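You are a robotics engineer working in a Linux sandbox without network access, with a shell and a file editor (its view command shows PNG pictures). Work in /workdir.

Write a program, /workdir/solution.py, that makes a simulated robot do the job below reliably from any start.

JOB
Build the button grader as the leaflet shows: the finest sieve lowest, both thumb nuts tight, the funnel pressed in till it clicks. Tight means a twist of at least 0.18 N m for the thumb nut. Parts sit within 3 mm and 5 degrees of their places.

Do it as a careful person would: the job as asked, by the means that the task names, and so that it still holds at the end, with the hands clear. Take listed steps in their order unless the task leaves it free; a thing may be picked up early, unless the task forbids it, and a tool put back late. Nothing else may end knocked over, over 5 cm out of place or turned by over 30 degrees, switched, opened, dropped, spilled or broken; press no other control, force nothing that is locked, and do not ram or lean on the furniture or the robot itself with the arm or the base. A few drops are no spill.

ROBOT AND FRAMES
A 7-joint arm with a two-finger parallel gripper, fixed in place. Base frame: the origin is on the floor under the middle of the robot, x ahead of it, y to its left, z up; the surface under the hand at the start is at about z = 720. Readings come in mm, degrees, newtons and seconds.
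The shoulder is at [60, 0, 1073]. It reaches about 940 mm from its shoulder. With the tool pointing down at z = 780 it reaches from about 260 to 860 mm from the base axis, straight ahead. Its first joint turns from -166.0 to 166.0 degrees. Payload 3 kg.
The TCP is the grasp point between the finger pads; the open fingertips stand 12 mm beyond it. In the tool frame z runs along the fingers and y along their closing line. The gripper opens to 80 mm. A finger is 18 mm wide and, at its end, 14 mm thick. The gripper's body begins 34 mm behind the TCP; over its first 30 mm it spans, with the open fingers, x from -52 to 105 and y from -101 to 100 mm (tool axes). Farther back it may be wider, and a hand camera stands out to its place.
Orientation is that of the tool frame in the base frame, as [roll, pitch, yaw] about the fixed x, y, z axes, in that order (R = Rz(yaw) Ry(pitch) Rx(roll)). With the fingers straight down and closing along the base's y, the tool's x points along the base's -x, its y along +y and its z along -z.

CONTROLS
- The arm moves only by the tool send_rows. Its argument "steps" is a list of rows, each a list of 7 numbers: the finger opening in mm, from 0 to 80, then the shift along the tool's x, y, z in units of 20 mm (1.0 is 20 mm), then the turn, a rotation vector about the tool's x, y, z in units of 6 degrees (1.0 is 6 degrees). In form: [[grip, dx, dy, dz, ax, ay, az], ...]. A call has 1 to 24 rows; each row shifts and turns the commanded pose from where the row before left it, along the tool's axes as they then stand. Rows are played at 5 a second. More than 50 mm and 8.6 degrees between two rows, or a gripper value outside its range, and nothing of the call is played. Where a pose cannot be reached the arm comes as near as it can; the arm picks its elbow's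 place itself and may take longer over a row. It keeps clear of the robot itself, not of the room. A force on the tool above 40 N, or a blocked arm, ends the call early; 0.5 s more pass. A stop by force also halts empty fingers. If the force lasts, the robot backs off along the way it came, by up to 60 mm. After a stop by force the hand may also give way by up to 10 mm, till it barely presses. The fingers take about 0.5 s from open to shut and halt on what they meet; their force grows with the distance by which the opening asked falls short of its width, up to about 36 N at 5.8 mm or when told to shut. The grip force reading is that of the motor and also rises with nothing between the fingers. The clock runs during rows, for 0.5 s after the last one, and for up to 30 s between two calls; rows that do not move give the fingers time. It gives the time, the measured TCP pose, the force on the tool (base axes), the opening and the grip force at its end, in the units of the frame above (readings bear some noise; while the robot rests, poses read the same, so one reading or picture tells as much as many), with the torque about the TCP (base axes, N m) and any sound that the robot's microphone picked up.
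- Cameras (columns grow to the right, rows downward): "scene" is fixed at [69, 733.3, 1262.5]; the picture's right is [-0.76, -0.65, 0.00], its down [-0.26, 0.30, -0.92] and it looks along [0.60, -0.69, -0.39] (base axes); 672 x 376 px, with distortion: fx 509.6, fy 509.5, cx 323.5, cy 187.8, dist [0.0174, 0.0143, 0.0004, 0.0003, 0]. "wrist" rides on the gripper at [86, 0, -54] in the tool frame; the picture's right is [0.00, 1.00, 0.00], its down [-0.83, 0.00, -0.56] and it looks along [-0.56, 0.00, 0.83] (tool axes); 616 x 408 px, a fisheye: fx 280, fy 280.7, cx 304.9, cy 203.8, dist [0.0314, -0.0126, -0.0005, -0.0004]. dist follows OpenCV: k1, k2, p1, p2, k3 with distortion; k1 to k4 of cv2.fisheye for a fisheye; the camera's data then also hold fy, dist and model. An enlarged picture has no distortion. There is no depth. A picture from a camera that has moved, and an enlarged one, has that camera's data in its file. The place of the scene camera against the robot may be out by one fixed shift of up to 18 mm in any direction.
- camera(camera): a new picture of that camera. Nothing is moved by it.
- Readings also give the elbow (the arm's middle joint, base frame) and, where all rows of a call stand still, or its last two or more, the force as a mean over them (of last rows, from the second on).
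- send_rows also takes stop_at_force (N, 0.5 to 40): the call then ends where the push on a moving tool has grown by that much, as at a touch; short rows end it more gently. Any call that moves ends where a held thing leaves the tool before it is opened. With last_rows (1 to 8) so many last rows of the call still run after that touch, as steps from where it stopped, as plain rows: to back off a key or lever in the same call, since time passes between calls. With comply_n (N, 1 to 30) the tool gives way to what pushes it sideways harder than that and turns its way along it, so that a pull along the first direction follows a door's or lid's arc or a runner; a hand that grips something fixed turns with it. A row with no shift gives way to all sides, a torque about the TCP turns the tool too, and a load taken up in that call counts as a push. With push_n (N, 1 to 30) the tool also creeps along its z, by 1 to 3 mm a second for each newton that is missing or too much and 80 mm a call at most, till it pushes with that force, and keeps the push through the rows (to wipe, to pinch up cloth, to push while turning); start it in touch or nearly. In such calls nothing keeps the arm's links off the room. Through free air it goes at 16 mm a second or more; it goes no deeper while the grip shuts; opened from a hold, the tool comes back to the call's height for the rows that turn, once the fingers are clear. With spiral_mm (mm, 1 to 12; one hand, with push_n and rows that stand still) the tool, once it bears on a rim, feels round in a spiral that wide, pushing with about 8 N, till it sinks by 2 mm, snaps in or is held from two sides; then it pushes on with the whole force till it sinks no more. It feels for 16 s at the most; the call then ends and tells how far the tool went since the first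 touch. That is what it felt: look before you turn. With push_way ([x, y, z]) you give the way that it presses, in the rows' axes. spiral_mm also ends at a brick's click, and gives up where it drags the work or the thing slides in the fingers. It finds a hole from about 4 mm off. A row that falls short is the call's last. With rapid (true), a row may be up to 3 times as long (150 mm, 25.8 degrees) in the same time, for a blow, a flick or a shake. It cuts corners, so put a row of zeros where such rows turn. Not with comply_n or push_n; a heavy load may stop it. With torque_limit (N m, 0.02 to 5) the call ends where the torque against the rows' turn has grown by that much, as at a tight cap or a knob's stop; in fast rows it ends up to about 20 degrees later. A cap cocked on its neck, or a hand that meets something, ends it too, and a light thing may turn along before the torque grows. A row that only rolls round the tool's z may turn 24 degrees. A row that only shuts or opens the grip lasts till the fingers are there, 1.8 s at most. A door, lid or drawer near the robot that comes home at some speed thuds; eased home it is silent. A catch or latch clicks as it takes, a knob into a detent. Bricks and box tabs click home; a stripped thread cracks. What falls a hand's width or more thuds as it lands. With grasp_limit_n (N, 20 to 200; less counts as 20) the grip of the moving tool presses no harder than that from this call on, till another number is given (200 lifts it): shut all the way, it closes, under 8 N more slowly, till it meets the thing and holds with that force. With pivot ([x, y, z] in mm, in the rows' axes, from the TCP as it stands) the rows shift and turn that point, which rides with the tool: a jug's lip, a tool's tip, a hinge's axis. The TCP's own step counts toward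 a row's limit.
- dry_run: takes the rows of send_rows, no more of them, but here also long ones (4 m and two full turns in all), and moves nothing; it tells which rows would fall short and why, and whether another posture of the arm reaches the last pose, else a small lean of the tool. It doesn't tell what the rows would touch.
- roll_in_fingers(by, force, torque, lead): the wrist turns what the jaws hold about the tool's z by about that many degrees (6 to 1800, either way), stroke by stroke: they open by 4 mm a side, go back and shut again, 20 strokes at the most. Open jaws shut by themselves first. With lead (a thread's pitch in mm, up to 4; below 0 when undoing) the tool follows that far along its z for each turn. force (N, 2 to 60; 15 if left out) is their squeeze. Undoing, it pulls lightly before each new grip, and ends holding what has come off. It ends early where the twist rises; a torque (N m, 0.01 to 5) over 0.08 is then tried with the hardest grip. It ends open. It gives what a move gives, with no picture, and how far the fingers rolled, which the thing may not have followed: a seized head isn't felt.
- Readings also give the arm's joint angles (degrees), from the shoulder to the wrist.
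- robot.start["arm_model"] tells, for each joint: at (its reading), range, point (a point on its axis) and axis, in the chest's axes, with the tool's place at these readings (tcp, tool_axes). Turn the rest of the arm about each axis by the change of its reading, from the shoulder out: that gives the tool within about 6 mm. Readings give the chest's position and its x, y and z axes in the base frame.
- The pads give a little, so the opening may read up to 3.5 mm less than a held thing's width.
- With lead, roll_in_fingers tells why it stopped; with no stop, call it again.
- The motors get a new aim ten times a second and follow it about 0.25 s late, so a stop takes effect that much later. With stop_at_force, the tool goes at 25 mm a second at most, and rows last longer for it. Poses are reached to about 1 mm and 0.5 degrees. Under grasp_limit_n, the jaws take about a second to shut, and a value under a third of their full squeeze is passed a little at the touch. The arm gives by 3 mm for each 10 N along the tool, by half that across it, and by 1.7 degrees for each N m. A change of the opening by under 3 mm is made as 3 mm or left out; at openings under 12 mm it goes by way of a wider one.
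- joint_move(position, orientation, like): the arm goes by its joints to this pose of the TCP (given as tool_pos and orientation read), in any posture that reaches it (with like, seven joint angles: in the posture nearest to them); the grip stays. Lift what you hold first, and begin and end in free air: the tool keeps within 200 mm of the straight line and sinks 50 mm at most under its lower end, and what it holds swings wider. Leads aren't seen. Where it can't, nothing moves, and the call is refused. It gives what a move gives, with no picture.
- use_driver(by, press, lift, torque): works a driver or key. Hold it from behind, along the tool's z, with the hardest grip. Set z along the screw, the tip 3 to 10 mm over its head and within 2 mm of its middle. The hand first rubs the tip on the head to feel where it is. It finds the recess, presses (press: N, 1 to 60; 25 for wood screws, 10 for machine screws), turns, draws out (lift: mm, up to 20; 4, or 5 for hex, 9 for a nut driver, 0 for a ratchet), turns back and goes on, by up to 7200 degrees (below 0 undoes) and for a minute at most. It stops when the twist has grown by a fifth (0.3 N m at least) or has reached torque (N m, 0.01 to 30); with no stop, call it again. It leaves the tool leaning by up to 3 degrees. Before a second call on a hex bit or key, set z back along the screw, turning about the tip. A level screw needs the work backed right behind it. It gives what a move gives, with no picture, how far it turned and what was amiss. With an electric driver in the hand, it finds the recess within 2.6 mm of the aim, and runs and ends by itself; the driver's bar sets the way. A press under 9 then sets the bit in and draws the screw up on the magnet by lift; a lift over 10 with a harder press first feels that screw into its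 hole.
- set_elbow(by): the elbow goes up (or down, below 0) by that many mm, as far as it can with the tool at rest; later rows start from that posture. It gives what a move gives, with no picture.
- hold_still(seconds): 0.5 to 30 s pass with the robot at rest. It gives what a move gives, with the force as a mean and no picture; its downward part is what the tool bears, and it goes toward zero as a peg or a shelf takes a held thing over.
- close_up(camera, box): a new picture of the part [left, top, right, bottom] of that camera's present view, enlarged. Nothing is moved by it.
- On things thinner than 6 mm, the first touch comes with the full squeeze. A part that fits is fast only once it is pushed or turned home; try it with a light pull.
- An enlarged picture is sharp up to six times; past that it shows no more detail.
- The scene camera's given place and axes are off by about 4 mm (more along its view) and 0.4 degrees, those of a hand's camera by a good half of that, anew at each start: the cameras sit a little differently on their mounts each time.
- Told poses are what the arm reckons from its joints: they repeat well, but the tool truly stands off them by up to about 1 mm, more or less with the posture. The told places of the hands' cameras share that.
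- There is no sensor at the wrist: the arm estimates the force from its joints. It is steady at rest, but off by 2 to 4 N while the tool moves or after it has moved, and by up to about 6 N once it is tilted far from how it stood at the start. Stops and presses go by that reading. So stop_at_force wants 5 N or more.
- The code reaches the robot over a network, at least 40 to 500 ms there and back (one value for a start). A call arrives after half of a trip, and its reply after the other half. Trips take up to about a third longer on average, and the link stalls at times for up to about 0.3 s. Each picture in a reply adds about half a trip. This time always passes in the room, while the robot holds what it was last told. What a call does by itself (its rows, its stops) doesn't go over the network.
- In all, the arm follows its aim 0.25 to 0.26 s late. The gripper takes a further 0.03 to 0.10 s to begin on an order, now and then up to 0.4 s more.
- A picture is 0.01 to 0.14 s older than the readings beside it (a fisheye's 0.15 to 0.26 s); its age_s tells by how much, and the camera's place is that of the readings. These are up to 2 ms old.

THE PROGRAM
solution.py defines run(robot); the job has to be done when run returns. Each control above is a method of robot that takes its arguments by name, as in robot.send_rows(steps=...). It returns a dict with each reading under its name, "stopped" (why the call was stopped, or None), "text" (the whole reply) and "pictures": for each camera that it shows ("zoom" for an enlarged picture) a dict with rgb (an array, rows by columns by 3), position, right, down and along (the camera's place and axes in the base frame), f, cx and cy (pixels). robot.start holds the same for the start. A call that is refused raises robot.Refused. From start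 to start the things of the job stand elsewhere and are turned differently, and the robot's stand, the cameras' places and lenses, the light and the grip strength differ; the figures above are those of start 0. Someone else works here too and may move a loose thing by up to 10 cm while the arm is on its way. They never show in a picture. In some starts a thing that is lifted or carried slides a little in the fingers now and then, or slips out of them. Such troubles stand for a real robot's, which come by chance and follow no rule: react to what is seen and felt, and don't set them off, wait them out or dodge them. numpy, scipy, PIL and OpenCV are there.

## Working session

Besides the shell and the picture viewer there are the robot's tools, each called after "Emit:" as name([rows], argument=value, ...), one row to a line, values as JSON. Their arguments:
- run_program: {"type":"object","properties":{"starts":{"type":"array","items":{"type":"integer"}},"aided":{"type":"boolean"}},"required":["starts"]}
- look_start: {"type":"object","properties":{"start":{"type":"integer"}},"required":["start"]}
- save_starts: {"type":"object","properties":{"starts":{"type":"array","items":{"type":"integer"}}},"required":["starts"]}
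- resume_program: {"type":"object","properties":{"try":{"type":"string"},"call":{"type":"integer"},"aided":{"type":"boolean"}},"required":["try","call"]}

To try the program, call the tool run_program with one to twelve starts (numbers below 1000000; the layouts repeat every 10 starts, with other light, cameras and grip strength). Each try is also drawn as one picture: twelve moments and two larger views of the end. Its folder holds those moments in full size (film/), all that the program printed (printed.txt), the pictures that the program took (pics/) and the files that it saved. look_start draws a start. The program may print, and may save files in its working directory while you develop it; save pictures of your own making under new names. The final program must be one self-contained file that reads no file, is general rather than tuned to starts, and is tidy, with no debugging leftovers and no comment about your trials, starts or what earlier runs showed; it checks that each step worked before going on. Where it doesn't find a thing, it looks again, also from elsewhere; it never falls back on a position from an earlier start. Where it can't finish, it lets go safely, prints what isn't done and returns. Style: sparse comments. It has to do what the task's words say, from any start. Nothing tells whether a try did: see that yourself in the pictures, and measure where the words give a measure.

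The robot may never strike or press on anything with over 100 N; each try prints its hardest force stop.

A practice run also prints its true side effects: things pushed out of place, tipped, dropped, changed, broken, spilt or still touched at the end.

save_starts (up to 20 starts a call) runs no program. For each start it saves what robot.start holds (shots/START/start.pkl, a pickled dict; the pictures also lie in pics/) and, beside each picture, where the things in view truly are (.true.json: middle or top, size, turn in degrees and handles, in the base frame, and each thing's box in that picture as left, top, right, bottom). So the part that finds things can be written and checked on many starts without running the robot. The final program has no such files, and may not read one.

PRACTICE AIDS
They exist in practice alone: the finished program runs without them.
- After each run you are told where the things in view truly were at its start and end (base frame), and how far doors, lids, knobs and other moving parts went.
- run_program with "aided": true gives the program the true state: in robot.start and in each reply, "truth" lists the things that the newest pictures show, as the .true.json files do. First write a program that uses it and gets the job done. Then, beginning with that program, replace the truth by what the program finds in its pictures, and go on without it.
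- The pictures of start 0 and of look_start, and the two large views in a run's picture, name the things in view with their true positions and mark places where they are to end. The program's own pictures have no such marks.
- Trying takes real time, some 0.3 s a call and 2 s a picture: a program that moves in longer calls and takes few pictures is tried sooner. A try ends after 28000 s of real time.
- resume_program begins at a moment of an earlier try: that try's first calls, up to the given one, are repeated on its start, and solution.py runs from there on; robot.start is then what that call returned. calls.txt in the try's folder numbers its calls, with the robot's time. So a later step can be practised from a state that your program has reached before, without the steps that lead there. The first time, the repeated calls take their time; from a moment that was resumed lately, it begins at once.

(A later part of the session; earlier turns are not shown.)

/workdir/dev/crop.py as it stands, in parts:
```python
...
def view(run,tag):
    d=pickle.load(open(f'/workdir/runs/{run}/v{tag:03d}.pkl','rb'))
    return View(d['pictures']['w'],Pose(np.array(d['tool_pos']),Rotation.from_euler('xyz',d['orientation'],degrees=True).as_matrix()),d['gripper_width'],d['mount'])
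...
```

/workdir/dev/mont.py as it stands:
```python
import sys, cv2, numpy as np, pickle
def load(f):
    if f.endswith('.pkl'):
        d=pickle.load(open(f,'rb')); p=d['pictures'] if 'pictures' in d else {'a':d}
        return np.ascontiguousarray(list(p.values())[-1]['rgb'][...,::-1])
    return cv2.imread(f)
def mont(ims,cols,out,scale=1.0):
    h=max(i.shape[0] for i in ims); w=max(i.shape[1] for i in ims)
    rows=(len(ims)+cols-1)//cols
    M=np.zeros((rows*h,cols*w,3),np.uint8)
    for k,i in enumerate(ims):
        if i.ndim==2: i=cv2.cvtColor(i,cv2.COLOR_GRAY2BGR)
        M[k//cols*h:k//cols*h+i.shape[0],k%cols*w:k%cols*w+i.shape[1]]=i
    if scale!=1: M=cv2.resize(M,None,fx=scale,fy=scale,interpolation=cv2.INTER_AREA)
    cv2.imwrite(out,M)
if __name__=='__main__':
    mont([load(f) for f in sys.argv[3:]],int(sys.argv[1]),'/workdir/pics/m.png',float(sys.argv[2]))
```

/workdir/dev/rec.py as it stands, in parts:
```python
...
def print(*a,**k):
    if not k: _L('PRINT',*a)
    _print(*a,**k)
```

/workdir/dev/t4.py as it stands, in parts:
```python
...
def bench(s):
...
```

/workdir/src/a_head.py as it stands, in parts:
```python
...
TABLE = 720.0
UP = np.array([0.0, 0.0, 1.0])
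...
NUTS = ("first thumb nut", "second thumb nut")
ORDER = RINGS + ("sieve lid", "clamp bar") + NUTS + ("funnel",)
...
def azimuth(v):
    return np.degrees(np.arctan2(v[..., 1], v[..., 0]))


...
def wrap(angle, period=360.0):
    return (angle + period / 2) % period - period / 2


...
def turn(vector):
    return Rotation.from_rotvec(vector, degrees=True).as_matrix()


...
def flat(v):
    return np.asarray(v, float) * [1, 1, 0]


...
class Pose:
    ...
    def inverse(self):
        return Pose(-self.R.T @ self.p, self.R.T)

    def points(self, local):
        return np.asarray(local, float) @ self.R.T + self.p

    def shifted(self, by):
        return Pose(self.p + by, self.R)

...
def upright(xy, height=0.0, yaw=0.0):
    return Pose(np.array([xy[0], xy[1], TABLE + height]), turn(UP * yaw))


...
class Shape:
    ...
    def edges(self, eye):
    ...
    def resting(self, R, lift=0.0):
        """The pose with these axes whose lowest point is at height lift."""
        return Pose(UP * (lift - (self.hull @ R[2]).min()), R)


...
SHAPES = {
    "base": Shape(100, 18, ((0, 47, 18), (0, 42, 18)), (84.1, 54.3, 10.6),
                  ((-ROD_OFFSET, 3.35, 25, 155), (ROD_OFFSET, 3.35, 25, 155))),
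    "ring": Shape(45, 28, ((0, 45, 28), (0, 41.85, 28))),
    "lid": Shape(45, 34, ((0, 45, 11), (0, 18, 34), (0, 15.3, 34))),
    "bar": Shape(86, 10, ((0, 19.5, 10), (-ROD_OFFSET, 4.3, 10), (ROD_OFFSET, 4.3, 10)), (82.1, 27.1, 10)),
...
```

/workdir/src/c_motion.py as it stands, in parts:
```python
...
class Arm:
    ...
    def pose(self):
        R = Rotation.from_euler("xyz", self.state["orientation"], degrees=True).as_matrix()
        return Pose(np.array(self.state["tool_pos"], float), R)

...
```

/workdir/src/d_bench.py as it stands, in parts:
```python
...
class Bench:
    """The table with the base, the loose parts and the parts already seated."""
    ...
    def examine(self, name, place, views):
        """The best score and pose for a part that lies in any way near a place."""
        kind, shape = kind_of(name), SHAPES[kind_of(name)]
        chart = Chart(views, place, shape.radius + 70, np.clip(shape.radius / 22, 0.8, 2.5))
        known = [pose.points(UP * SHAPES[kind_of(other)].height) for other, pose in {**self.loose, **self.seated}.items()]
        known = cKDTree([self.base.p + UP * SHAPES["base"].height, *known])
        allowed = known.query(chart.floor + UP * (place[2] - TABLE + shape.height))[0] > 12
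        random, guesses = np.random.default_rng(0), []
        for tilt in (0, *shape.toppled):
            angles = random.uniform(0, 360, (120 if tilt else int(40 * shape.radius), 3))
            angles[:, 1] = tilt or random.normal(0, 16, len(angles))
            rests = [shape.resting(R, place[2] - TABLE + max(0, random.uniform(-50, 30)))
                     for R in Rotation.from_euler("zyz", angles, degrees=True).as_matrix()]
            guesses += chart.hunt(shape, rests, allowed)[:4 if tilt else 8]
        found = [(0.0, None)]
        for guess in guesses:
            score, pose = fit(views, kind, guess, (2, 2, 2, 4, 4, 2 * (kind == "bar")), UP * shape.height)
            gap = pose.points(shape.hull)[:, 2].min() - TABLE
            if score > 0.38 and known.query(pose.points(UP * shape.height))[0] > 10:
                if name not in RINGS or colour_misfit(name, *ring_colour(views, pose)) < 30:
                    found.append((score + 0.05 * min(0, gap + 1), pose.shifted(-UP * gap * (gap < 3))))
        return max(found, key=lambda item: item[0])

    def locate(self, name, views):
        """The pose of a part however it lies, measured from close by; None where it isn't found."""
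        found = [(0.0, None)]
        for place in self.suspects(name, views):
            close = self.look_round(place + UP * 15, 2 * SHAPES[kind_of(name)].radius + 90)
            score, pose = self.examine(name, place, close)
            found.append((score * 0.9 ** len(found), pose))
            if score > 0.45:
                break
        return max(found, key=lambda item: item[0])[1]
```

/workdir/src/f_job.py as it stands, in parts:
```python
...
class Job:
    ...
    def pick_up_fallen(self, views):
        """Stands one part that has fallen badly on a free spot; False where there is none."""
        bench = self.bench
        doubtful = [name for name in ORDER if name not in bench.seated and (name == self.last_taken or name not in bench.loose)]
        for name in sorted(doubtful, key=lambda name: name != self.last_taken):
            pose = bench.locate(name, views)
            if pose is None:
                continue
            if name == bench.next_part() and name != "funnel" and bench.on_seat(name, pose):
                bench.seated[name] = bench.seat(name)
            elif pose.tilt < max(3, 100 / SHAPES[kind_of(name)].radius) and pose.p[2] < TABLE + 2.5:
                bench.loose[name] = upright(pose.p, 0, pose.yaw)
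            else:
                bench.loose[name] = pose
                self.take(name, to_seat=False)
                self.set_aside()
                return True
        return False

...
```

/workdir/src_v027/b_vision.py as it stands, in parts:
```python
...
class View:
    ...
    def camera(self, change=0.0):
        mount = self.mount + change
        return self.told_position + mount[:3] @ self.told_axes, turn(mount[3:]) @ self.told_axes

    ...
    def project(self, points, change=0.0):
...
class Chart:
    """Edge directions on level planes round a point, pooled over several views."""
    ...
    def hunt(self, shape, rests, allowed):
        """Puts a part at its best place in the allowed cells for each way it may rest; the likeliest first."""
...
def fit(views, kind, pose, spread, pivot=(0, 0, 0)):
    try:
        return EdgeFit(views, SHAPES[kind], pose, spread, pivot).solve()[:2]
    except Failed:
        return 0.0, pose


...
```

```bash
cd /workdir && cat > dev/t18.py <<'E'
import sys,time; sys.path.insert(0,'/workdir/dev')
from crop import *
np.set_printoptions(precision=2,suppress=True,linewidth=160)
CASES=[('028_start69',193,(765.2,-81.5),(763,-74,733),90),('028_start69',239,(763.7,-81.5),(763,-74,733),90),('028_start66',148,(373.1,427.8),(366,437,733),90),
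('027_start66',72,(628,271.7),(629,273,733),90),('027_start66',112,(628,271.7),(629,273,733),90),
('028_start66',154,(475.1,409.8),None,0),('028_start66',188,(475.1,409.8),None,0),('027_start66',78,(473.5,411.2),None,0),('028_start66',182,(373.1,427.8),(366,437,733),90),
('028_start68',87,(215.7,563.1),(216,565,727),180),('028_start68',104,(216,563),(216,565,727),180),('028_start69',173,(786.2,-101),(797,-104,727),180),('027_start66',46,(568,297),(570,307,727),180),
('028_start66',34,(393.3,351.6),(393,351,727),0),('028_start69',87,(747.4,-46.6),(747,-46,727),0),('027_start66',144,(624.7,264),(623,263,727),0)]
def load(c):
    return [view(c[0],t) for t in range(c[1],c[1]+6)]
if __name__=='__main__':
    ims=[]
    for c in [CASES[i] for i in map(int,sys.argv[1:])]:
        p=np.array(c[3] or (399.5,461.3,733),float)
        for v in load(c)[1::2]:
            px=v.project(p); r=v.f[0]*26/np.linalg.norm(p-v.camera()[0])
            ims.append(cv2.resize(cv2.getRectSubPix(np.ascontiguousarray(v.rgb[...,::-1]),(int(2*r),int(2*r)),tuple(map(float,px))),(220,220),interpolation=cv2.INTER_CUBIC))
    mont(ims,6,'/workdir/pics/m.png')
E
python dev/t18.py 0 2 3 5 9 11 13 14
```

```text
(no output)
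```

View /workdir/pics/m.png

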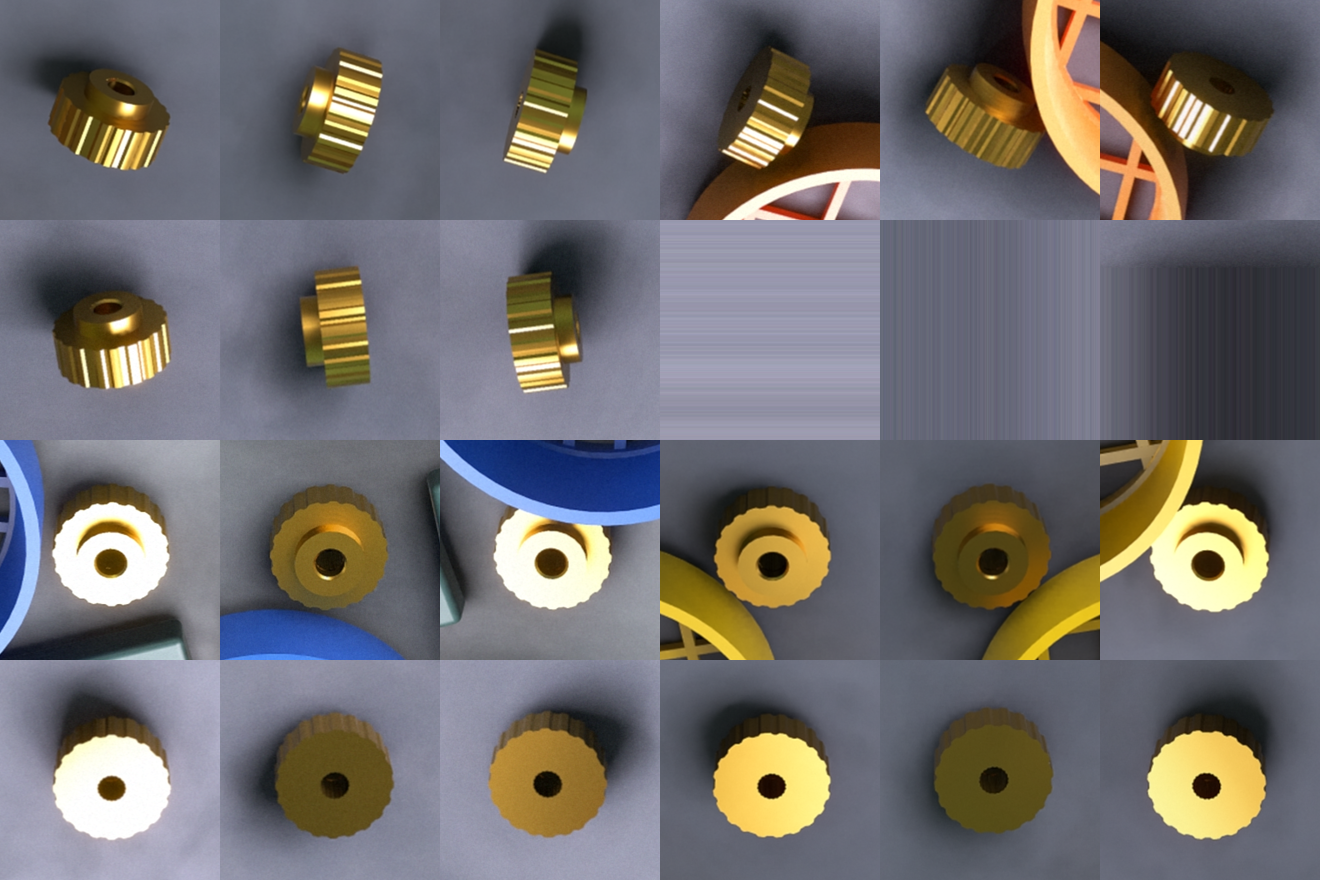

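```bash
cd /workdir && cat > /tmp/t.py <<'E'
import sys; sys.path.insert(0,'/workdir/dev')
from t18 import *
sh=SHAPES['nut']
ims=[]
for c in CASES[:5]:
    V=load(c); cen=np.array(c[3],float); res=[]
    for az in range(0,360,15):
        R=turn(UP*az)@turn([0,90,0]); g=Pose(cen-R[:,2]*7,R)
        s,p=fit(V,'nut',g,(2,2,2,4,4,0),UP*14); res.append((s,az,p))
    res.sort(key=lambda r:-r[0]); print(c[:2],[(round(s,2),az,round(azimuth(p.R[:,2]))) for s,az,p in res[:5]])
    p=res[0][2]
    print('   per view',[round(fit([v],'nut',p,(.3,.3,.3,.5,.5,0),UP*14)[0],2) for v in V])
    place=np.r_[c[2],720.]; chart=Chart(V,place,83.5,0.8); rnd=np.random.default_rng(0)
    a=rnd.uniform(0,360,(120,3)); a[:,1]=90
    rests=[sh.resting(R,max(0,rnd.uniform(-50,30))) for R in Rotation.from_euler('zyz',a,degrees=True).as_matrix()]
    H=chart.hunt(sh,rests,np.ones(chart.floor.shape[:2]))
    print('   hunt',[(round(np.linalg.norm(h.points(UP*7)-cen)),round(wrap(azimuth(h.R[:,2])-azimuth(p.R[:,2])))) for h in H[:12]])
    for v in V[1::2]:
        im=np.ascontiguousarray(v.rgb[...,::-1])
        for x in v.project(p.points(sh.edges(p.inverse().points(v.camera()[0]))[0])): cv2.circle(im,(int(x[0]*16),int(x[1]*16)),20,(255,0,255),-1,cv2.LINE_AA,4)
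        px=v.project(cen); r=v.f[0]*20/np.linalg.norm(cen-v.camera()[0])
        ims.append(cv2.resize(cv2.getRectSubPix(im,(int(2*r),int(2*r)),tuple(map(float,px))),(300,300),interpolation=cv2.INTER_CUBIC))
mont(ims[:3]+ims[6:12],3,'/workdir/pics/m.png')
E
python /tmp/t.py
```

```text
('028_start69', 193) [(0.49, 345, -25), (0.49, 330, -25), (0.35, 165, 156), (0.33, 150, 154), (0.3, 315, -36)]
   per view [0.54, 0.54, 0.48, 0.43, 0.49, 0.56]
   hunt [(86, 19), (92, 40), (1, 0), (88, -72), (68, -36), (70, -50), (2, 2), (92, -155), (90, -78), (0, 1), (5, 180), (84, 24)]
('028_start69', 239) [(0.48, 345, -25), (0.48, 330, -26), (0.35, 150, 154), (0.34, 315, -33), (0.33, 165, 157)]
   per view [0.58, 0.53, 0.49, 0.42, 0.53, 0.55]
   hunt [(85, 19), (68, -36), (96, 25), (0, 0), (1, 2), (1, -1), (74, 121), (97, 40), (92, -139), (77, -50), (84, 24), (73, 109)]
('028_start66', 148) [(0.48, 300, -64), (0.47, 285, -64), (0.36, 315, -60), (0.35, 120, 118), (0.32, 105, 115)]
   per view [0.49, 0.61, 0.36, 0.46, 0.45, 0.66]
   hunt [(28, -11), (67, 3), (46, 79), (23, -63), (26, -61), (1, 2), (85, -101), (28, -8), (85, -111), (73, 51), (85, -96), (61, 16)]
('027_start66', 72) [(0.47, 45, 34), (0.47, 15, 32), (0.47, 30, 32), (0.32, 225, -145), (0.31, 210, -146)]
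   per view [0.55, 0.5, 0.53, 0.5, 0.45, 0.37]
   hunt [(1, -4), (1, -110), (4, -96), (5, 66), (3, 77), (1, -2), (4, 83), (4, 81), (69, 150), (75, -161), (13, 89), (66, 161)]
('027_start66', 112) [(0.47, 15, 33), (0.46, 30, 33), (0.46, 45, 34), (0.3, 225, -145), (0.3, 210, -152)]
   per view [0.52, 0.43, 0.5, 0.63, 0.4, 0.49]
   hunt [(1, -2), (107, -94), (1, -108), (3, 79), (1, 0), (68, -176), (73, 142), (65, 163), (5, 68), (66, 167), (4, 85), (1, -9)]
```

View /workdir/pics/m.png

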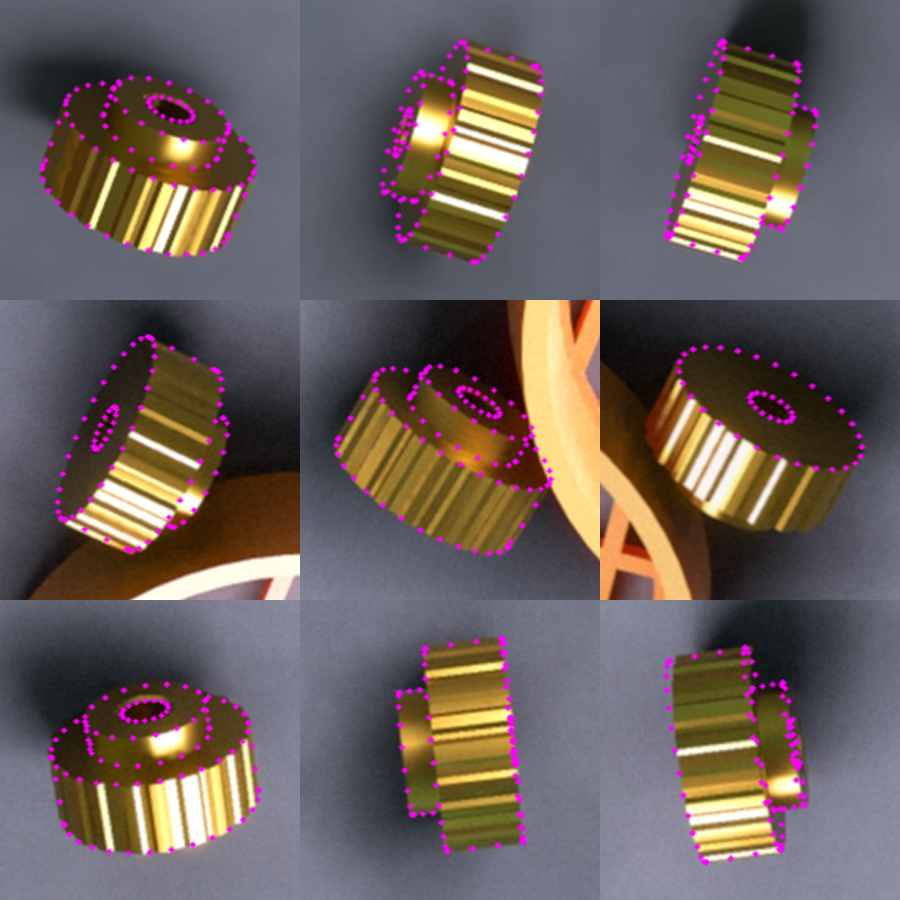

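```bash
cd /workdir && python - <<'E'
def sub(f,a,b):
    s=open(f).read(); assert s.count(a)==1,(f,a,s.count(a)); open(f,'w').write(s.replace(a,b))
sub('src/d_bench.py','''        random, guesses = np.random.default_rng(0), []
''','''        allowed &= np.linalg.norm(flat(chart.floor - place), axis=-1) < shape.radius + 42
        random, guesses = np.random.default_rng(0), []
''')
sub('src/d_bench.py','''allowed)[:4 if tilt else 8]''','''allowed)[:4 if tilt == 180 else 8]''')
E
cat > /tmp/t.py <<'E'
import sys; sys.path.insert(0,'/workdir/dev')
import t18
from t18 import *
import crop
log=[]
f0=crop.fit
def f(views,kind,pose,spread,pivot=(0,0,0)):
    s,p=f0(views,kind,pose,spread,pivot); gap=p.points(SHAPES[kind].hull)[:,2].min()-TABLE; log.append((s,p,gap)); return s,p
crop.fit=f
for c in CASES[int(sys.argv[1])::2]:
    V=load(c); b=Bench(None); b.base=upright((0,0)); log.clear(); t=time.time()
    s,p=b.examine(NUTS[0],np.r_[c[2],720.],V)
    best={k:max([(round(s_,2),round(g,1)) for s_,p_,g in log if abs(p_.tilt-k)<45],default=0) for k in (0,90,180)}
    print(c[:2],c[4] if c[3] else 'none','->',round(s,2),p and (round(p.tilt),round(np.linalg.norm(p.points(UP*7)-(c[3] or (0,0,0))))),str(best).replace('np.float64',''),round(time.time()-t))
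E
(python /tmp/t.py 0 > /tmp/o0 & python /tmp/t.py 1 > /tmp/o1; wait); cat /tmp/o0 /tmp/o1
```

```text
('028_start69', 193) 90 -> 0.49 (90, 1) {0: (0.35, (0.4)), 90: (0.49, (0.4)), 180: (0.27, (12.7))} 33
('028_start66', 148) 90 -> 0.48 (90, 0) {0: (0.3, (0.8)), 90: (0.48, (-0.5)), 180: (0.28, (10.5))} 28
('027_start66', 112) 90 -> 0.46 (90, 1) {0: (0.3, (-0.4)), 90: (0.46, (-0.2)), 180: (0.24, (-1.7))} 27
('028_start66', 188) none -> 0.0 None {0: (0.27, (-1.6)), 90: (0.34, (1.1)), 180: (0.2, (-3.8))} 23
('028_start66', 182) 90 -> 0.44 (90, 1) {0: (0.33, (-2.7)), 90: (0.44, (0.3)), 180: (0.28, (9.7))} 28
('028_start68', 104) 180 -> 0.52 (1, 1) {0: (0.61, (-2.7)), 90: (0.36, (0.3)), 180: (0.52, (0.9))} 24
('027_start66', 46) 180 -> 0.53 (180, 1) {0: (0.56, (-4.1)), 90: (0.36, (-1.1)), 180: (0.53, (0.0))} 27
('028_start69', 87) 0 -> 0.68 (1, 1) {0: (0.68, (0.2)), 90: (0.25, (-0.3)), 180: (0.36, (3.9))} 27
('028_start69', 239) 90 -> 0.49 (90, 1) {0: (0.34, (-0.3)), 90: (0.49, (0.4)), 180: (0.29, (10.1))} 32
('027_start66', 72) 90 -> 0.49 (87, 1) {0: (0.33, (-0.9)), 90: (0.49, (-0.1)), 180: (0.25, (-2.9))} 29
('028_start66', 154) none -> 0.0 None {0: (0.28, (-2.9)), 90: (0.31, (-0.1)), 180: (0.2, (-2.0))} 23
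('027_start66', 78) none -> 0.0 None {0: (0.28, (-3.0)), 90: (0.31, (0.5)), 180: (0.2, (-4.2))} 24
('028_start68', 87) 180 -> 0.52 (178, 1) {0: (0.6, (-3.4)), 90: (0.41, (0.1)), 180: (0.52, (0.2))} 23
('028_start69', 173) 180 -> 0.5 (180, 0) {0: (0.56, (-3.1)), 90: (0.27, (-0.7)), 180: (0.5, (0.7))} 23
('028_start66', 34) 0 -> 0.59 (1, 1) {0: (0.59, (0.8)), 90: (0.23, (-3.2)), 180: (0.34, (4.5))} 28
('027_start66', 144) 0 -> 0.68 (1, 2) {0: (0.68, (0.4)), 90: (0.25, (0.3)), 180: (0.36, (4.2))} 29
```

```bash
cd /workdir && python - <<'E'
def sub(f,a,b):
    s=open(f).read(); assert s.count(a)==1,(f,a,s.count(a)); open(f,'w').write(s.replace(a,b))
sub('src/d_bench.py','''                    found.append((score + 0.05 * min(0, gap + 1), pose.shifted(-UP * gap * (gap < 3))))
''','''                    # A toppled part shows fainter edges, and no part sinks into the table.
                    score += 0.07 * (pose.tilt > 45) + 0.05 * min(0, gap + 1)
                    found.append((score, pose.shifted(-UP * gap * (gap < 3))))
''')
sub('src/d_bench.py','if score > 0.45:\n                break','if score > 0.49:\n                break')
sub('src/f_job.py','''        doubtful = [name for name in ORDER if name not in bench.seated and (name == self.last_taken or name not in bench.loose)]
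        for name in sorted(doubtful, key=lambda name: name != self.last_taken):
''','''        handled = NUTS if self.last_taken in NUTS else (self.last_taken,)
        doubtful = [name for name in ORDER if name not in bench.seated and (name in handled or name not in bench.loose)]
        for name in sorted(doubtful, key=lambda name: name not in handled):
''')
E
python dev/mk.py dev/rec.py; cp -r src src_v029; cat dev/tr.py | head -30
```

```text
import sys,pickle,glob
run=sys.argv[1]; names=sys.argv[2].split(','); lo=float(sys.argv[3]) if len(sys.argv)>3 else 0
last=None
for f in sorted(glob.glob(f'/workdir/runs/{run}/t[0-9]*.pkl')):
    T=[t for t in pickle.load(open(f,'rb')) if any(n in t['name'] for n in names) and t['centre'][2]>lo]
    o=' | '.join(f"{t['name'].split()[-1] if 'sieve' not in t['name'].split()[-1] else t['name'].split()[0]} {[int(c) for c in t['centre']]} t{t['tilt']} y{t['yaw']:.0f} {[int(c) for c in t['foot_top_z']]}" for t in T)
    if o!=last and o: print(f[-7:-4],o)
    last=o
```

Emit:
run_program(starts=[70,71,72,73,74,75,76,77,78,79], aided=true)

```text
start 70: the program ran to its end; ended at 2888 s after 1201 calls; force stops 0; side effects: none; picture: runs/029_start70/film.png
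truly, at the start (base frame, mm): catch pan middle [799.0, 272.0, 734.0], turned -90.0 degrees; blue sieve middle [566.0, -15.0, 734.0], turned 178.0 degrees; green sieve middle [498.0, 150.0, 734.0], turned -178.0 degrees; yellow sieve middle [765.0, -236.0, 734.0], turned 99.0 degrees; orange sieve middle [589.0, 264.0, 734.0], turned -88.0 degrees; red sieve middle [693.0, -58.0, 734.0], turned -159.0 degrees; sieve lid middle [700.0, 393.0, 737.0], turned 105.0 degrees; clamp bar middle [820.0, 114.0, 725.0], turned -89.0 degrees; thumb nut middle [811.0, -72.0, 727.0], turned -84.0 degrees; thumb nut middle [625.0, 168.0, 727.0], turned 87.0 degrees; funnel middle [486.0, -185.0, 741.0], turned 29.0 degrees
truly, at the end (base frame, mm): catch pan middle [695.0, 110.0, 746.0], turned -2.0 degrees; blue sieve middle [695.0, 110.0, 768.0], turned 121.0 degrees; green sieve middle [695.0, 110.0, 790.0], turned 108.0 degrees; yellow sieve middle [695.0, 110.0, 812.0], turned 50.0 degrees; orange sieve middle [695.0, 110.0, 834.0], turned 177.0 degrees; red sieve middle [695.0, 110.0, 856.0], turned -161.0 degrees; sieve lid middle [696.0, 109.0, 881.0], turned 82.0 degrees; clamp bar middle [695.0, 109.0, 882.0], turned 90.0 degrees; thumb nut middle [857.0, -69.0, 733.0], turned -46.0 degrees; thumb nut middle [695.0, 42.0, 894.0], turned 26.0 degrees; funnel middle [486.0, -185.0, 741.0], turned 29.0 degrees; leaflet middle [987.0, 50.0, 853.0], turned -93.0 degrees
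truly, parts that move: top chest drawer slides from 0 (shut) to 313 (open) mm: 0 at the start, 0 to 0 on the way, 0 at the end
green sieve: it is not where it was
second thumb nut: it slipped out of the fingers
second thumb nut: it is nowhere to be seen
second thumb nut: it is nowhere to be seen
second thumb nut: there is no room for the hand
second thumb nut: there is no room for the hand
second thumb nut: there is no room for the hand
second thumb nut: it is nowhere to be seen
second thumb nut: there is no room for the hand
giving up at: second thumb nut
Not done: fit the second thumb nut, fit the funnel, tighten the first thumb nut, tighten the second thumb nut

start 71: the program ran to its end; ended at 961 s after 401 calls; force stops 0; side effects: none; picture: runs/029_start71/film.png
truly, at the start (base frame, mm): catch pan middle [540.0, -238.0, 734.0], turned -58.0 degrees; blue sieve middle [559.0, -445.0, 734.0], turned -40.0 degrees; green sieve middle [461.0, 73.0, 734.0], turned -127.0 degrees; yellow sieve middle [712.0, -529.0, 734.0], turned 73.0 degrees; orange sieve middle [465.0, -97.0, 734.0], turned -98.0 degrees; red sieve middle [687.0, -396.0, 734.0], turned -93.0 degrees; sieve lid middle [655.0, 42.0, 737.0], turned -106.0 degrees; clamp bar middle [788.0, -223.0, 725.0], turned 95.0 degrees; thumb nut middle [666.0, -55.0, 727.0], turned 5.0 degrees; thumb nut middle [742.0, -82.0, 727.0], turned -66.0 degrees; funnel middle [500.0, -578.0, 741.0], turned -78.0 degrees; button centre middle [610.0, 145.0, 725.0], turned -90.0 degrees; button back middle [610.0, 205.0, 744.0], turned -90.0 degrees
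truly, at the end (base frame, mm): catch pan middle [645.0, -240.0, 746.0], turned -89.0 degrees; blue sieve middle [645.0, -240.0, 768.0], turned -58.0 degrees; green sieve middle [645.0, -240.0, 790.0], turned 165.0 degrees; yellow sieve middle [645.0, -240.0, 812.0], turned 71.0 degrees; orange sieve middle [646.0, -240.0, 834.0], turned -141.0 degrees; red sieve middle [646.0, -240.0, 856.0], turned -155.0 degrees; sieve lid middle [647.0, -240.0, 881.0], turned -132.0 degrees; clamp bar middle [646.0, -239.0, 882.0], turned 90.0 degrees; thumb nut middle [645.0, -308.0, 894.0], turned -28.0 degrees; thumb nut middle [645.0, -172.0, 894.0], turned -64.0 degrees; funnel middle [647.0, -240.0, 906.0], turned -47.0 degrees; leaflet middle [946.0, -221.0, 853.0], turned -91.0 degrees
truly, parts that move: top chest drawer slides from 0 (shut) to 313 (open) mm: 0 at the start, 0 to 0 on the way, 0 at the end
The grader is built.

start 72: the program ran to its end; ended at 1230 s after 487 calls; force stops 0; side effects: none; picture: runs/029_start72/film.png
truly, at the start (base frame, mm): catch pan middle [743.0, 315.0, 734.0], turned -84.0 degrees; blue sieve middle [524.0, -73.0, 734.0], turned 53.0 degrees; green sieve middle [422.0, 373.0, 734.0], turned 116.0 degrees; yellow sieve middle [698.0, -112.0, 734.0], turned -130.0 degrees; orange sieve middle [610.0, 378.0, 734.0], turned -64.0 degrees; red sieve middle [525.0, 151.0, 734.0], turned -105.0 degrees; sieve lid middle [775.0, 452.0, 737.0], turned -104.0 degrees; clamp bar middle [768.0, 154.0, 725.0], turned -85.0 degrees; thumb nut middle [605.0, 474.0, 727.0], turned 134.0 degrees; thumb nut middle [596.0, 56.0, 727.0], turned -74.0 degrees; funnel middle [668.0, 51.0, 741.0], turned 2.0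 degrees
truly, at the end (base frame, mm): catch pan middle [646.0, 160.0, 746.0], turned 73.0 degrees; blue sieve middle [646.0, 160.0, 768.0], turned 4.0 degrees; green sieve middle [646.0, 160.0, 790.0], turned 11.0 degrees; yellow sieve middle [645.0, 160.0, 812.0], turned 172.0 degrees; orange sieve middle [646.0, 160.0, 834.0], turned -165.0 degrees; red sieve middle [645.0, 160.0, 856.0], turned -144.0 degrees; sieve lid middle [644.0, 160.0, 881.0], turned -121.0 degrees; clamp bar middle [645.0, 160.0, 881.0], turned 90.0 degrees; thumb nut middle [645.0, 228.0, 893.0], turned 47.0 degrees; thumb nut middle [645.0, 92.0, 893.0], turned 117.0 degrees; funnel middle [644.0, 160.0, 906.0], turned -48.0 degrees; leaflet middle [928.0, 108.0, 853.0], turned -92.0 degrees
second thumb nut: it slipped out of the fingers
The grader is built.

start 73: the program ran to its end; ended at 1096 s after 458 calls; force stops 0; side effects: none; picture: runs/029_start73/film.png
truly, at the start (base frame, mm): catch pan middle [750.0, 273.0, 734.0], turned -90.0 degrees; blue sieve middle [463.0, -10.0, 734.0], turned 47.0 degrees; green sieve middle [445.0, 290.0, 734.0], turned 96.0 degrees; yellow sieve middle [782.0, -175.0, 734.0], turned -91.0 degrees; orange sieve middle [553.0, 149.0, 734.0], turned -90.0 degrees; red sieve middle [741.0, -41.0, 734.0], turned 119.0 degrees; sieve lid middle [763.0, 383.0, 737.0], turned 88.0 degrees; clamp bar middle [824.0, 130.0, 725.0], turned -89.0 degrees; thumb nut middle [552.0, 238.0, 727.0], turned 32.0 degrees; thumb nut middle [569.0, 47.0, 727.0], turned 73.0 degrees; funnel middle [645.0, -191.0, 741.0], turned -85.0 degrees
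truly, at the end (base frame, mm): catch pan middle [695.0, 109.0, 746.0], turned -109.0 degrees; blue sieve middle [695.0, 109.0, 768.0], turned -7.0 degrees; green sieve middle [695.0, 109.0, 790.0], turned 0.0 degrees; yellow sieve middle [695.0, 109.0, 812.0], turned -146.0 degrees; orange sieve middle [695.0, 109.0, 834.0], turned -174.0 degrees; red sieve middle [695.0, 109.0, 856.0], turned -163.0 degrees; sieve lid middle [696.0, 109.0, 881.0], turned 69.0 degrees; clamp bar middle [695.0, 109.0, 882.0], turned -90.0 degrees; thumb nut middle [695.0, 42.0, 894.0], turned -35.0 degrees; thumb nut middle [695.0, 178.0, 894.0], turned 54.0 degrees; funnel middle [696.0, 109.0, 906.0], turned -63.0 degrees; leaflet middle [998.0, 104.0, 853.0], turned -90.0 degrees
blue sieve: it slipped out of the fingers
red sieve: it is not where it was
The grader is built.

start 74: the program ran to its end; ended at 2152 s after 849 calls; force stops 0; side effects: none; picture: runs/029_start74/film.png
truly, at the start (base frame, mm): catch pan middle [230.0, 718.0, 734.0], turned 179.0 degrees; blue sieve middle [458.0, 745.0, 734.0], turned 4.0 degrees; green sieve middle [88.0, 597.0, 734.0], turned -93.0 degrees; yellow sieve middle [682.0, 484.0, 734.0], turned -121.0 degrees; orange sieve middle [206.0, 528.0, 734.0], turned -5.0 degrees; red sieve middle [622.0, 635.0, 734.0], turned -48.0 degrees; sieve lid middle [98.0, 764.0, 737.0], turned 28.0 degrees; clamp bar middle [362.0, 478.0, 725.0], turned 125.0 degrees; thumb nut middle [263.0, 804.0, 727.0], turned -142.0 degrees; thumb nut middle [501.0, 624.0, 727.0], turned 121.0 degrees; funnel middle [558.0, 504.0, 741.0], turned -170.0 degrees
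truly, at the end (base frame, mm): catch pan middle [391.0, 645.0, 746.0], turned 166.0 degrees; blue sieve middle [391.0, 645.0, 768.0], turned -138.0 degrees; green sieve middle [391.0, 645.0, 790.0], turned -146.0 degrees; yellow sieve middle [391.0, 646.0, 812.0], turned -128.0 degrees; orange sieve middle [391.0, 645.0, 834.0], turned -43.0 degrees; red sieve middle [391.0, 645.0, 856.0], turned 21.0 degrees; sieve lid middle [390.0, 645.0, 881.0], turned 2.0 degrees; clamp bar middle [391.0, 645.0, 882.0], turned 0.0 degrees; thumb nut middle [458.0, 645.0, 894.0], turned 154.0 degrees; thumb nut middle [322.0, 645.0, 894.0], turned -116.0 degrees; funnel middle [604.0, 528.0, 742.0], turned -173.0 degrees
orange sieve: it is not where it was
funnel: it slipped out of the fingers
funnel: there is no room for the hand
funnel: there is no room for the hand
funnel: there is no room for the hand
funnel: there is no room for the hand
funnel: there is no room for the hand
funnel: there is no room for the hand
funnel: there is no room for the hand
giving up at: funnel
Not done: fit the funnel

start 75: the program ran to its end; ended at 1071 s after 486 calls; force stops 0; side effects: none; picture: runs/029_start75/film.png
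truly, at the start (base frame, mm): catch pan middle [560.0, 443.0, 734.0], turned 30.0 degrees; blue sieve middle [570.0, 143.0, 734.0], turned 15.0 degrees; green sieve middle [324.0, 446.0, 734.0], turned -104.0 degrees; yellow sieve middle [884.0, 129.0, 734.0], turned -73.0 degrees; orange sieve middle [487.0, 269.0, 734.0], turned 8.0 degrees; red sieve middle [758.0, 227.0, 734.0], turned -20.0 degrees; sieve lid middle [528.0, 589.0, 737.0], turned -133.0 degrees; clamp bar middle [737.0, 412.0, 725.0], turned -48.0 degrees; thumb nut middle [383.0, 350.0, 727.0], turned -128.0 degrees; thumb nut middle [696.0, 131.0, 727.0], turned 21.0 degrees; funnel middle [733.0, -62.0, 741.0], turned 122.0 degrees; button back middle [322.0, 612.0, 744.0], turned -45.0 degrees; button centre middle [364.0, 569.0, 725.0], turned -45.0 degrees
truly, at the end (base frame, mm): catch pan middle [661.0, 322.0, 746.0], turned 18.0 degrees; blue sieve middle [661.0, 322.0, 768.0], turned -16.0 degrees; green sieve middle [661.0, 322.0, 790.0], turned -179.0 degrees; yellow sieve middle [661.0, 321.0, 812.0], turned -51.0 degrees; orange sieve middle [661.0, 321.0, 834.0], turned -38.0 degrees; red sieve middle [661.0, 321.0, 856.0], turned -44.0 degrees; sieve lid middle [662.0, 320.0, 881.0], turned -156.0 degrees; clamp bar middle [662.0, 321.0, 882.0], turned 135.0 degrees; thumb nut middle [709.0, 274.0, 894.0], turned -177.0 degrees; thumb nut middle [613.0, 370.0, 894.0], turned 12.0 degrees; funnel middle [662.0, 320.0, 906.0], turned 157.0 degrees; leaflet middle [844.0, 534.0, 853.0], turned -44.0 degrees
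green sieve: it slipped out of the fingers
second thumb nut: it slipped out of the fingers
The grader is built.

start 76: the program ran to its end; ended at 951 s after 423 calls; force stops 0; side effects: none; picture: runs/029_start76/film.png
truly, at the start (base frame, mm): catch pan middle [484.0, 589.0, 734.0], turned -42.0 degrees; blue sieve middle [478.0, 259.0, 734.0], turned 125.0 degrees; green sieve middle [241.0, 556.0, 734.0], turned -122.0 degrees; yellow sieve middle [866.0, 272.0, 734.0], turned 120.0 degrees; orange sieve middle [380.0, 477.0, 734.0], turned -142.0 degrees; red sieve middle [735.0, 310.0, 734.0], turned 48.0 degrees; sieve lid middle [429.0, 720.0, 737.0], turned 60.0 degrees; clamp bar middle [646.0, 527.0, 725.0], turned -47.0 degrees; thumb nut middle [393.0, 351.0, 727.0], turned 32.0 degrees; thumb nut middle [470.0, 406.0, 727.0], turned 77.0 degrees; funnel middle [757.0, 152.0, 741.0], turned -160.0 degrees
truly, at the end (base frame, mm): catch pan middle [555.0, 427.0, 746.0], turned -60.0 degrees; blue sieve middle [555.0, 427.0, 768.0], turned 81.0 degrees; green sieve middle [555.0, 427.0, 790.0], turned 151.0 degrees; yellow sieve middle [555.0, 427.0, 812.0], turned 146.0 degrees; orange sieve middle [555.0, 427.0, 834.0], turned 147.0 degrees; red sieve middle [555.0, 427.0, 856.0], turned 25.0 degrees; sieve lid middle [555.0, 427.0, 881.0], turned 37.0 degrees; clamp bar middle [555.0, 428.0, 881.0], turned -45.0 degrees; thumb nut middle [507.0, 476.0, 893.0], turned -44.0 degrees; thumb nut middle [603.0, 380.0, 893.0], turned 3.0 degrees; funnel middle [555.0, 427.0, 906.0], turned -131.0 degrees; leaflet middle [810.0, 580.0, 853.0], turned -44.0 degrees
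truly, parts that move: top chest drawer slides from 0 (shut) to 313 (open) mm: 0 at the start, 0 to 0 on the way, 0 at the end
The grader is built.

start 77: the program ran to its end; ended at 1036 s after 386 calls; force stops 0; side effects: none; picture: runs/029_start77/film.png
truly, at the start (base frame, mm): catch pan middle [503.0, 466.0, 734.0], turned -38.0 degrees; blue sieve middle [695.0, 193.0, 734.0], turned -56.0 degrees; green sieve middle [341.0, 456.0, 734.0], turned -144.0 degrees; yellow sieve middle [854.0, 175.0, 734.0], turned -48.0 degrees; orange sieve middle [455.0, 264.0, 734.0], turned 108.0 degrees; red sieve middle [772.0, 343.0, 734.0], turned 47.0 degrees; sieve lid middle [439.0, 604.0, 737.0], turned -38.0 degrees; clamp bar middle [654.0, 510.0, 725.0], turned -25.0 degrees; thumb nut middle [582.0, 627.0, 727.0], turned -72.0 degrees; thumb nut middle [560.0, 217.0, 727.0], turned -15.0 degrees; funnel middle [736.0, 87.0, 741.0], turned -133.0 degrees
truly, at the end (base frame, mm): catch pan middle [625.0, 357.0, 746.0], turned -70.0 degrees; blue sieve middle [626.0, 357.0, 768.0], turned -89.0 degrees; green sieve middle [626.0, 357.0, 790.0], turned 142.0 degrees; yellow sieve middle [626.0, 357.0, 812.0], turned -73.0 degrees; orange sieve middle [625.0, 357.0, 834.0], turned 60.0 degrees; red sieve middle [625.0, 357.0, 856.0], turned -6.0 degrees; sieve lid middle [625.0, 357.0, 881.0], turned -63.0 degrees; clamp bar middle [626.0, 357.0, 881.0], turned -45.0 degrees; thumb nut middle [578.0, 405.0, 893.0], turned -158.0 degrees; thumb nut middle [674.0, 309.0, 893.0], turned -24.0 degrees; funnel middle [625.0, 357.0, 906.0], turned -107.0 degrees; leaflet middle [863.0, 538.0, 853.0], turned -44.0 degrees
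truly, parts that move: top chest drawer slides from 0 (shut) to 313 (open) mm: 0 at the start, 0 to 0 on the way, 0 at the end
The grader is built.

start 78: the program ran to its end; ended at 1124 s after 419 calls; force stops 0; side effects: none; picture: runs/029_start78/film.png
truly, at the start (base frame, mm): catch pan middle [119.0, 734.0, 734.0], turned 9.0 degrees; blue sieve middle [265.0, 542.0, 734.0], turned -21.0 degrees; green sieve middle [8.0, 559.0, 734.0], turned -76.0 degrees; yellow sieve middle [633.0, 462.0, 734.0], turned -98.0 degrees; orange sieve middle [138.0, 609.0, 734.0], turned 1.0 degrees; red sieve middle [483.0, 662.0, 734.0], turned -9.0 degrees; sieve lid middle [-9.0, 741.0, 737.0], turned -96.0 degrees; clamp bar middle [298.0, 764.0, 725.0], turned -8.0 degrees; thumb nut middle [100.0, 487.0, 727.0], turned 16.0 degrees; thumb nut middle [384.0, 538.0, 727.0], turned -177.0 degrees; funnel middle [389.0, 384.0, 741.0], turned 105.0 degrees; button centre middle [-95.0, 610.0, 725.0], turned 0.0 degrees; button back middle [-155.0, 610.0, 744.0], turned 0.0 degrees
truly, at the end (base frame, mm): catch pan middle [290.0, 645.0, 746.0], turned 103.0 degrees; blue sieve middle [290.0, 645.0, 768.0], turned -61.0 degrees; green sieve middle [290.0, 645.0, 790.0], turned -140.0 degrees; yellow sieve middle [290.0, 645.0, 812.0], turned -109.0 degrees; orange sieve middle [290.0, 646.0, 834.0], turned -45.0 degrees; red sieve middle [290.0, 646.0, 856.0], turned -25.0 degrees; sieve lid middle [290.0, 646.0, 881.0], turned -122.0 degrees; clamp bar middle [291.0, 646.0, 881.0], turned 0.0 degrees; thumb nut middle [358.0, 645.0, 892.0], turned -8.0 degrees; thumb nut middle [222.0, 645.0, 894.0], turned 128.0 degrees; funnel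 middle [290.0, 646.0, 906.0], turned 125.0 degrees; leaflet middle [318.0, 940.0, 853.0], turned -2.0 degrees
The grader is built.

start 79: the program ran to its end; ended at 1104 s after 457 calls; force stops 0; side effects: none; picture: runs/029_start79/film.png
truly, at the start (base frame, mm): catch pan middle [590.0, 201.0, 734.0], turned -85.0 degrees; blue sieve middle [596.0, 73.0, 734.0], turned -128.0 degrees; green sieve middle [529.0, 489.0, 734.0], turned 20.0 degrees; yellow sieve middle [791.0, -117.0, 734.0], turned -76.0 degrees; orange sieve middle [638.0, 354.0, 734.0], turned 12.0 degrees; red sieve middle [747.0, 72.0, 734.0], turned 131.0 degrees; sieve lid middle [738.0, 505.0, 737.0], turned -79.0 degrees; clamp bar middle [799.0, 257.0, 725.0], turned 111.0 degrees; thumb nut middle [843.0, 104.0, 727.0], turned 95.0 degrees; thumb nut middle [693.0, -63.0, 727.0], turned -53.0 degrees; funnel middle [448.0, -23.0, 741.0], turned -66.0 degrees
truly, at the end (base frame, mm): catch pan middle [696.0, 210.0, 746.0], turned -156.0 degrees; blue sieve middle [696.0, 210.0, 768.0], turned 163.0 degrees; green sieve middle [696.0, 209.0, 790.0], turned -87.0 degrees; yellow sieve middle [695.0, 209.0, 812.0], turned -132.0 degrees; orange sieve middle [696.0, 209.0, 834.0], turned -84.0 degrees; red sieve middle [696.0, 209.0, 856.0], turned -173.0 degrees; sieve lid middle [696.0, 209.0, 881.0], turned -102.0 degrees; clamp bar middle [696.0, 210.0, 882.0], turned 90.0 degrees; thumb nut middle [695.0, 278.0, 894.0], turned 79.0 degrees; thumb nut middle [695.0, 142.0, 894.0], turned -69.0 degrees; funnel middle [696.0, 209.0, 906.0], turned -43.0 degrees; leaflet middle [988.0, 134.0, 853.0], turned -92.0 degrees
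truly, parts that move: top chest drawer slides from 0 (shut) to 313 (open) mm: 0 at the start, 0 to 0 on the way, 0 at the end
sieve lid: it is not where it was
The grader is built.
```

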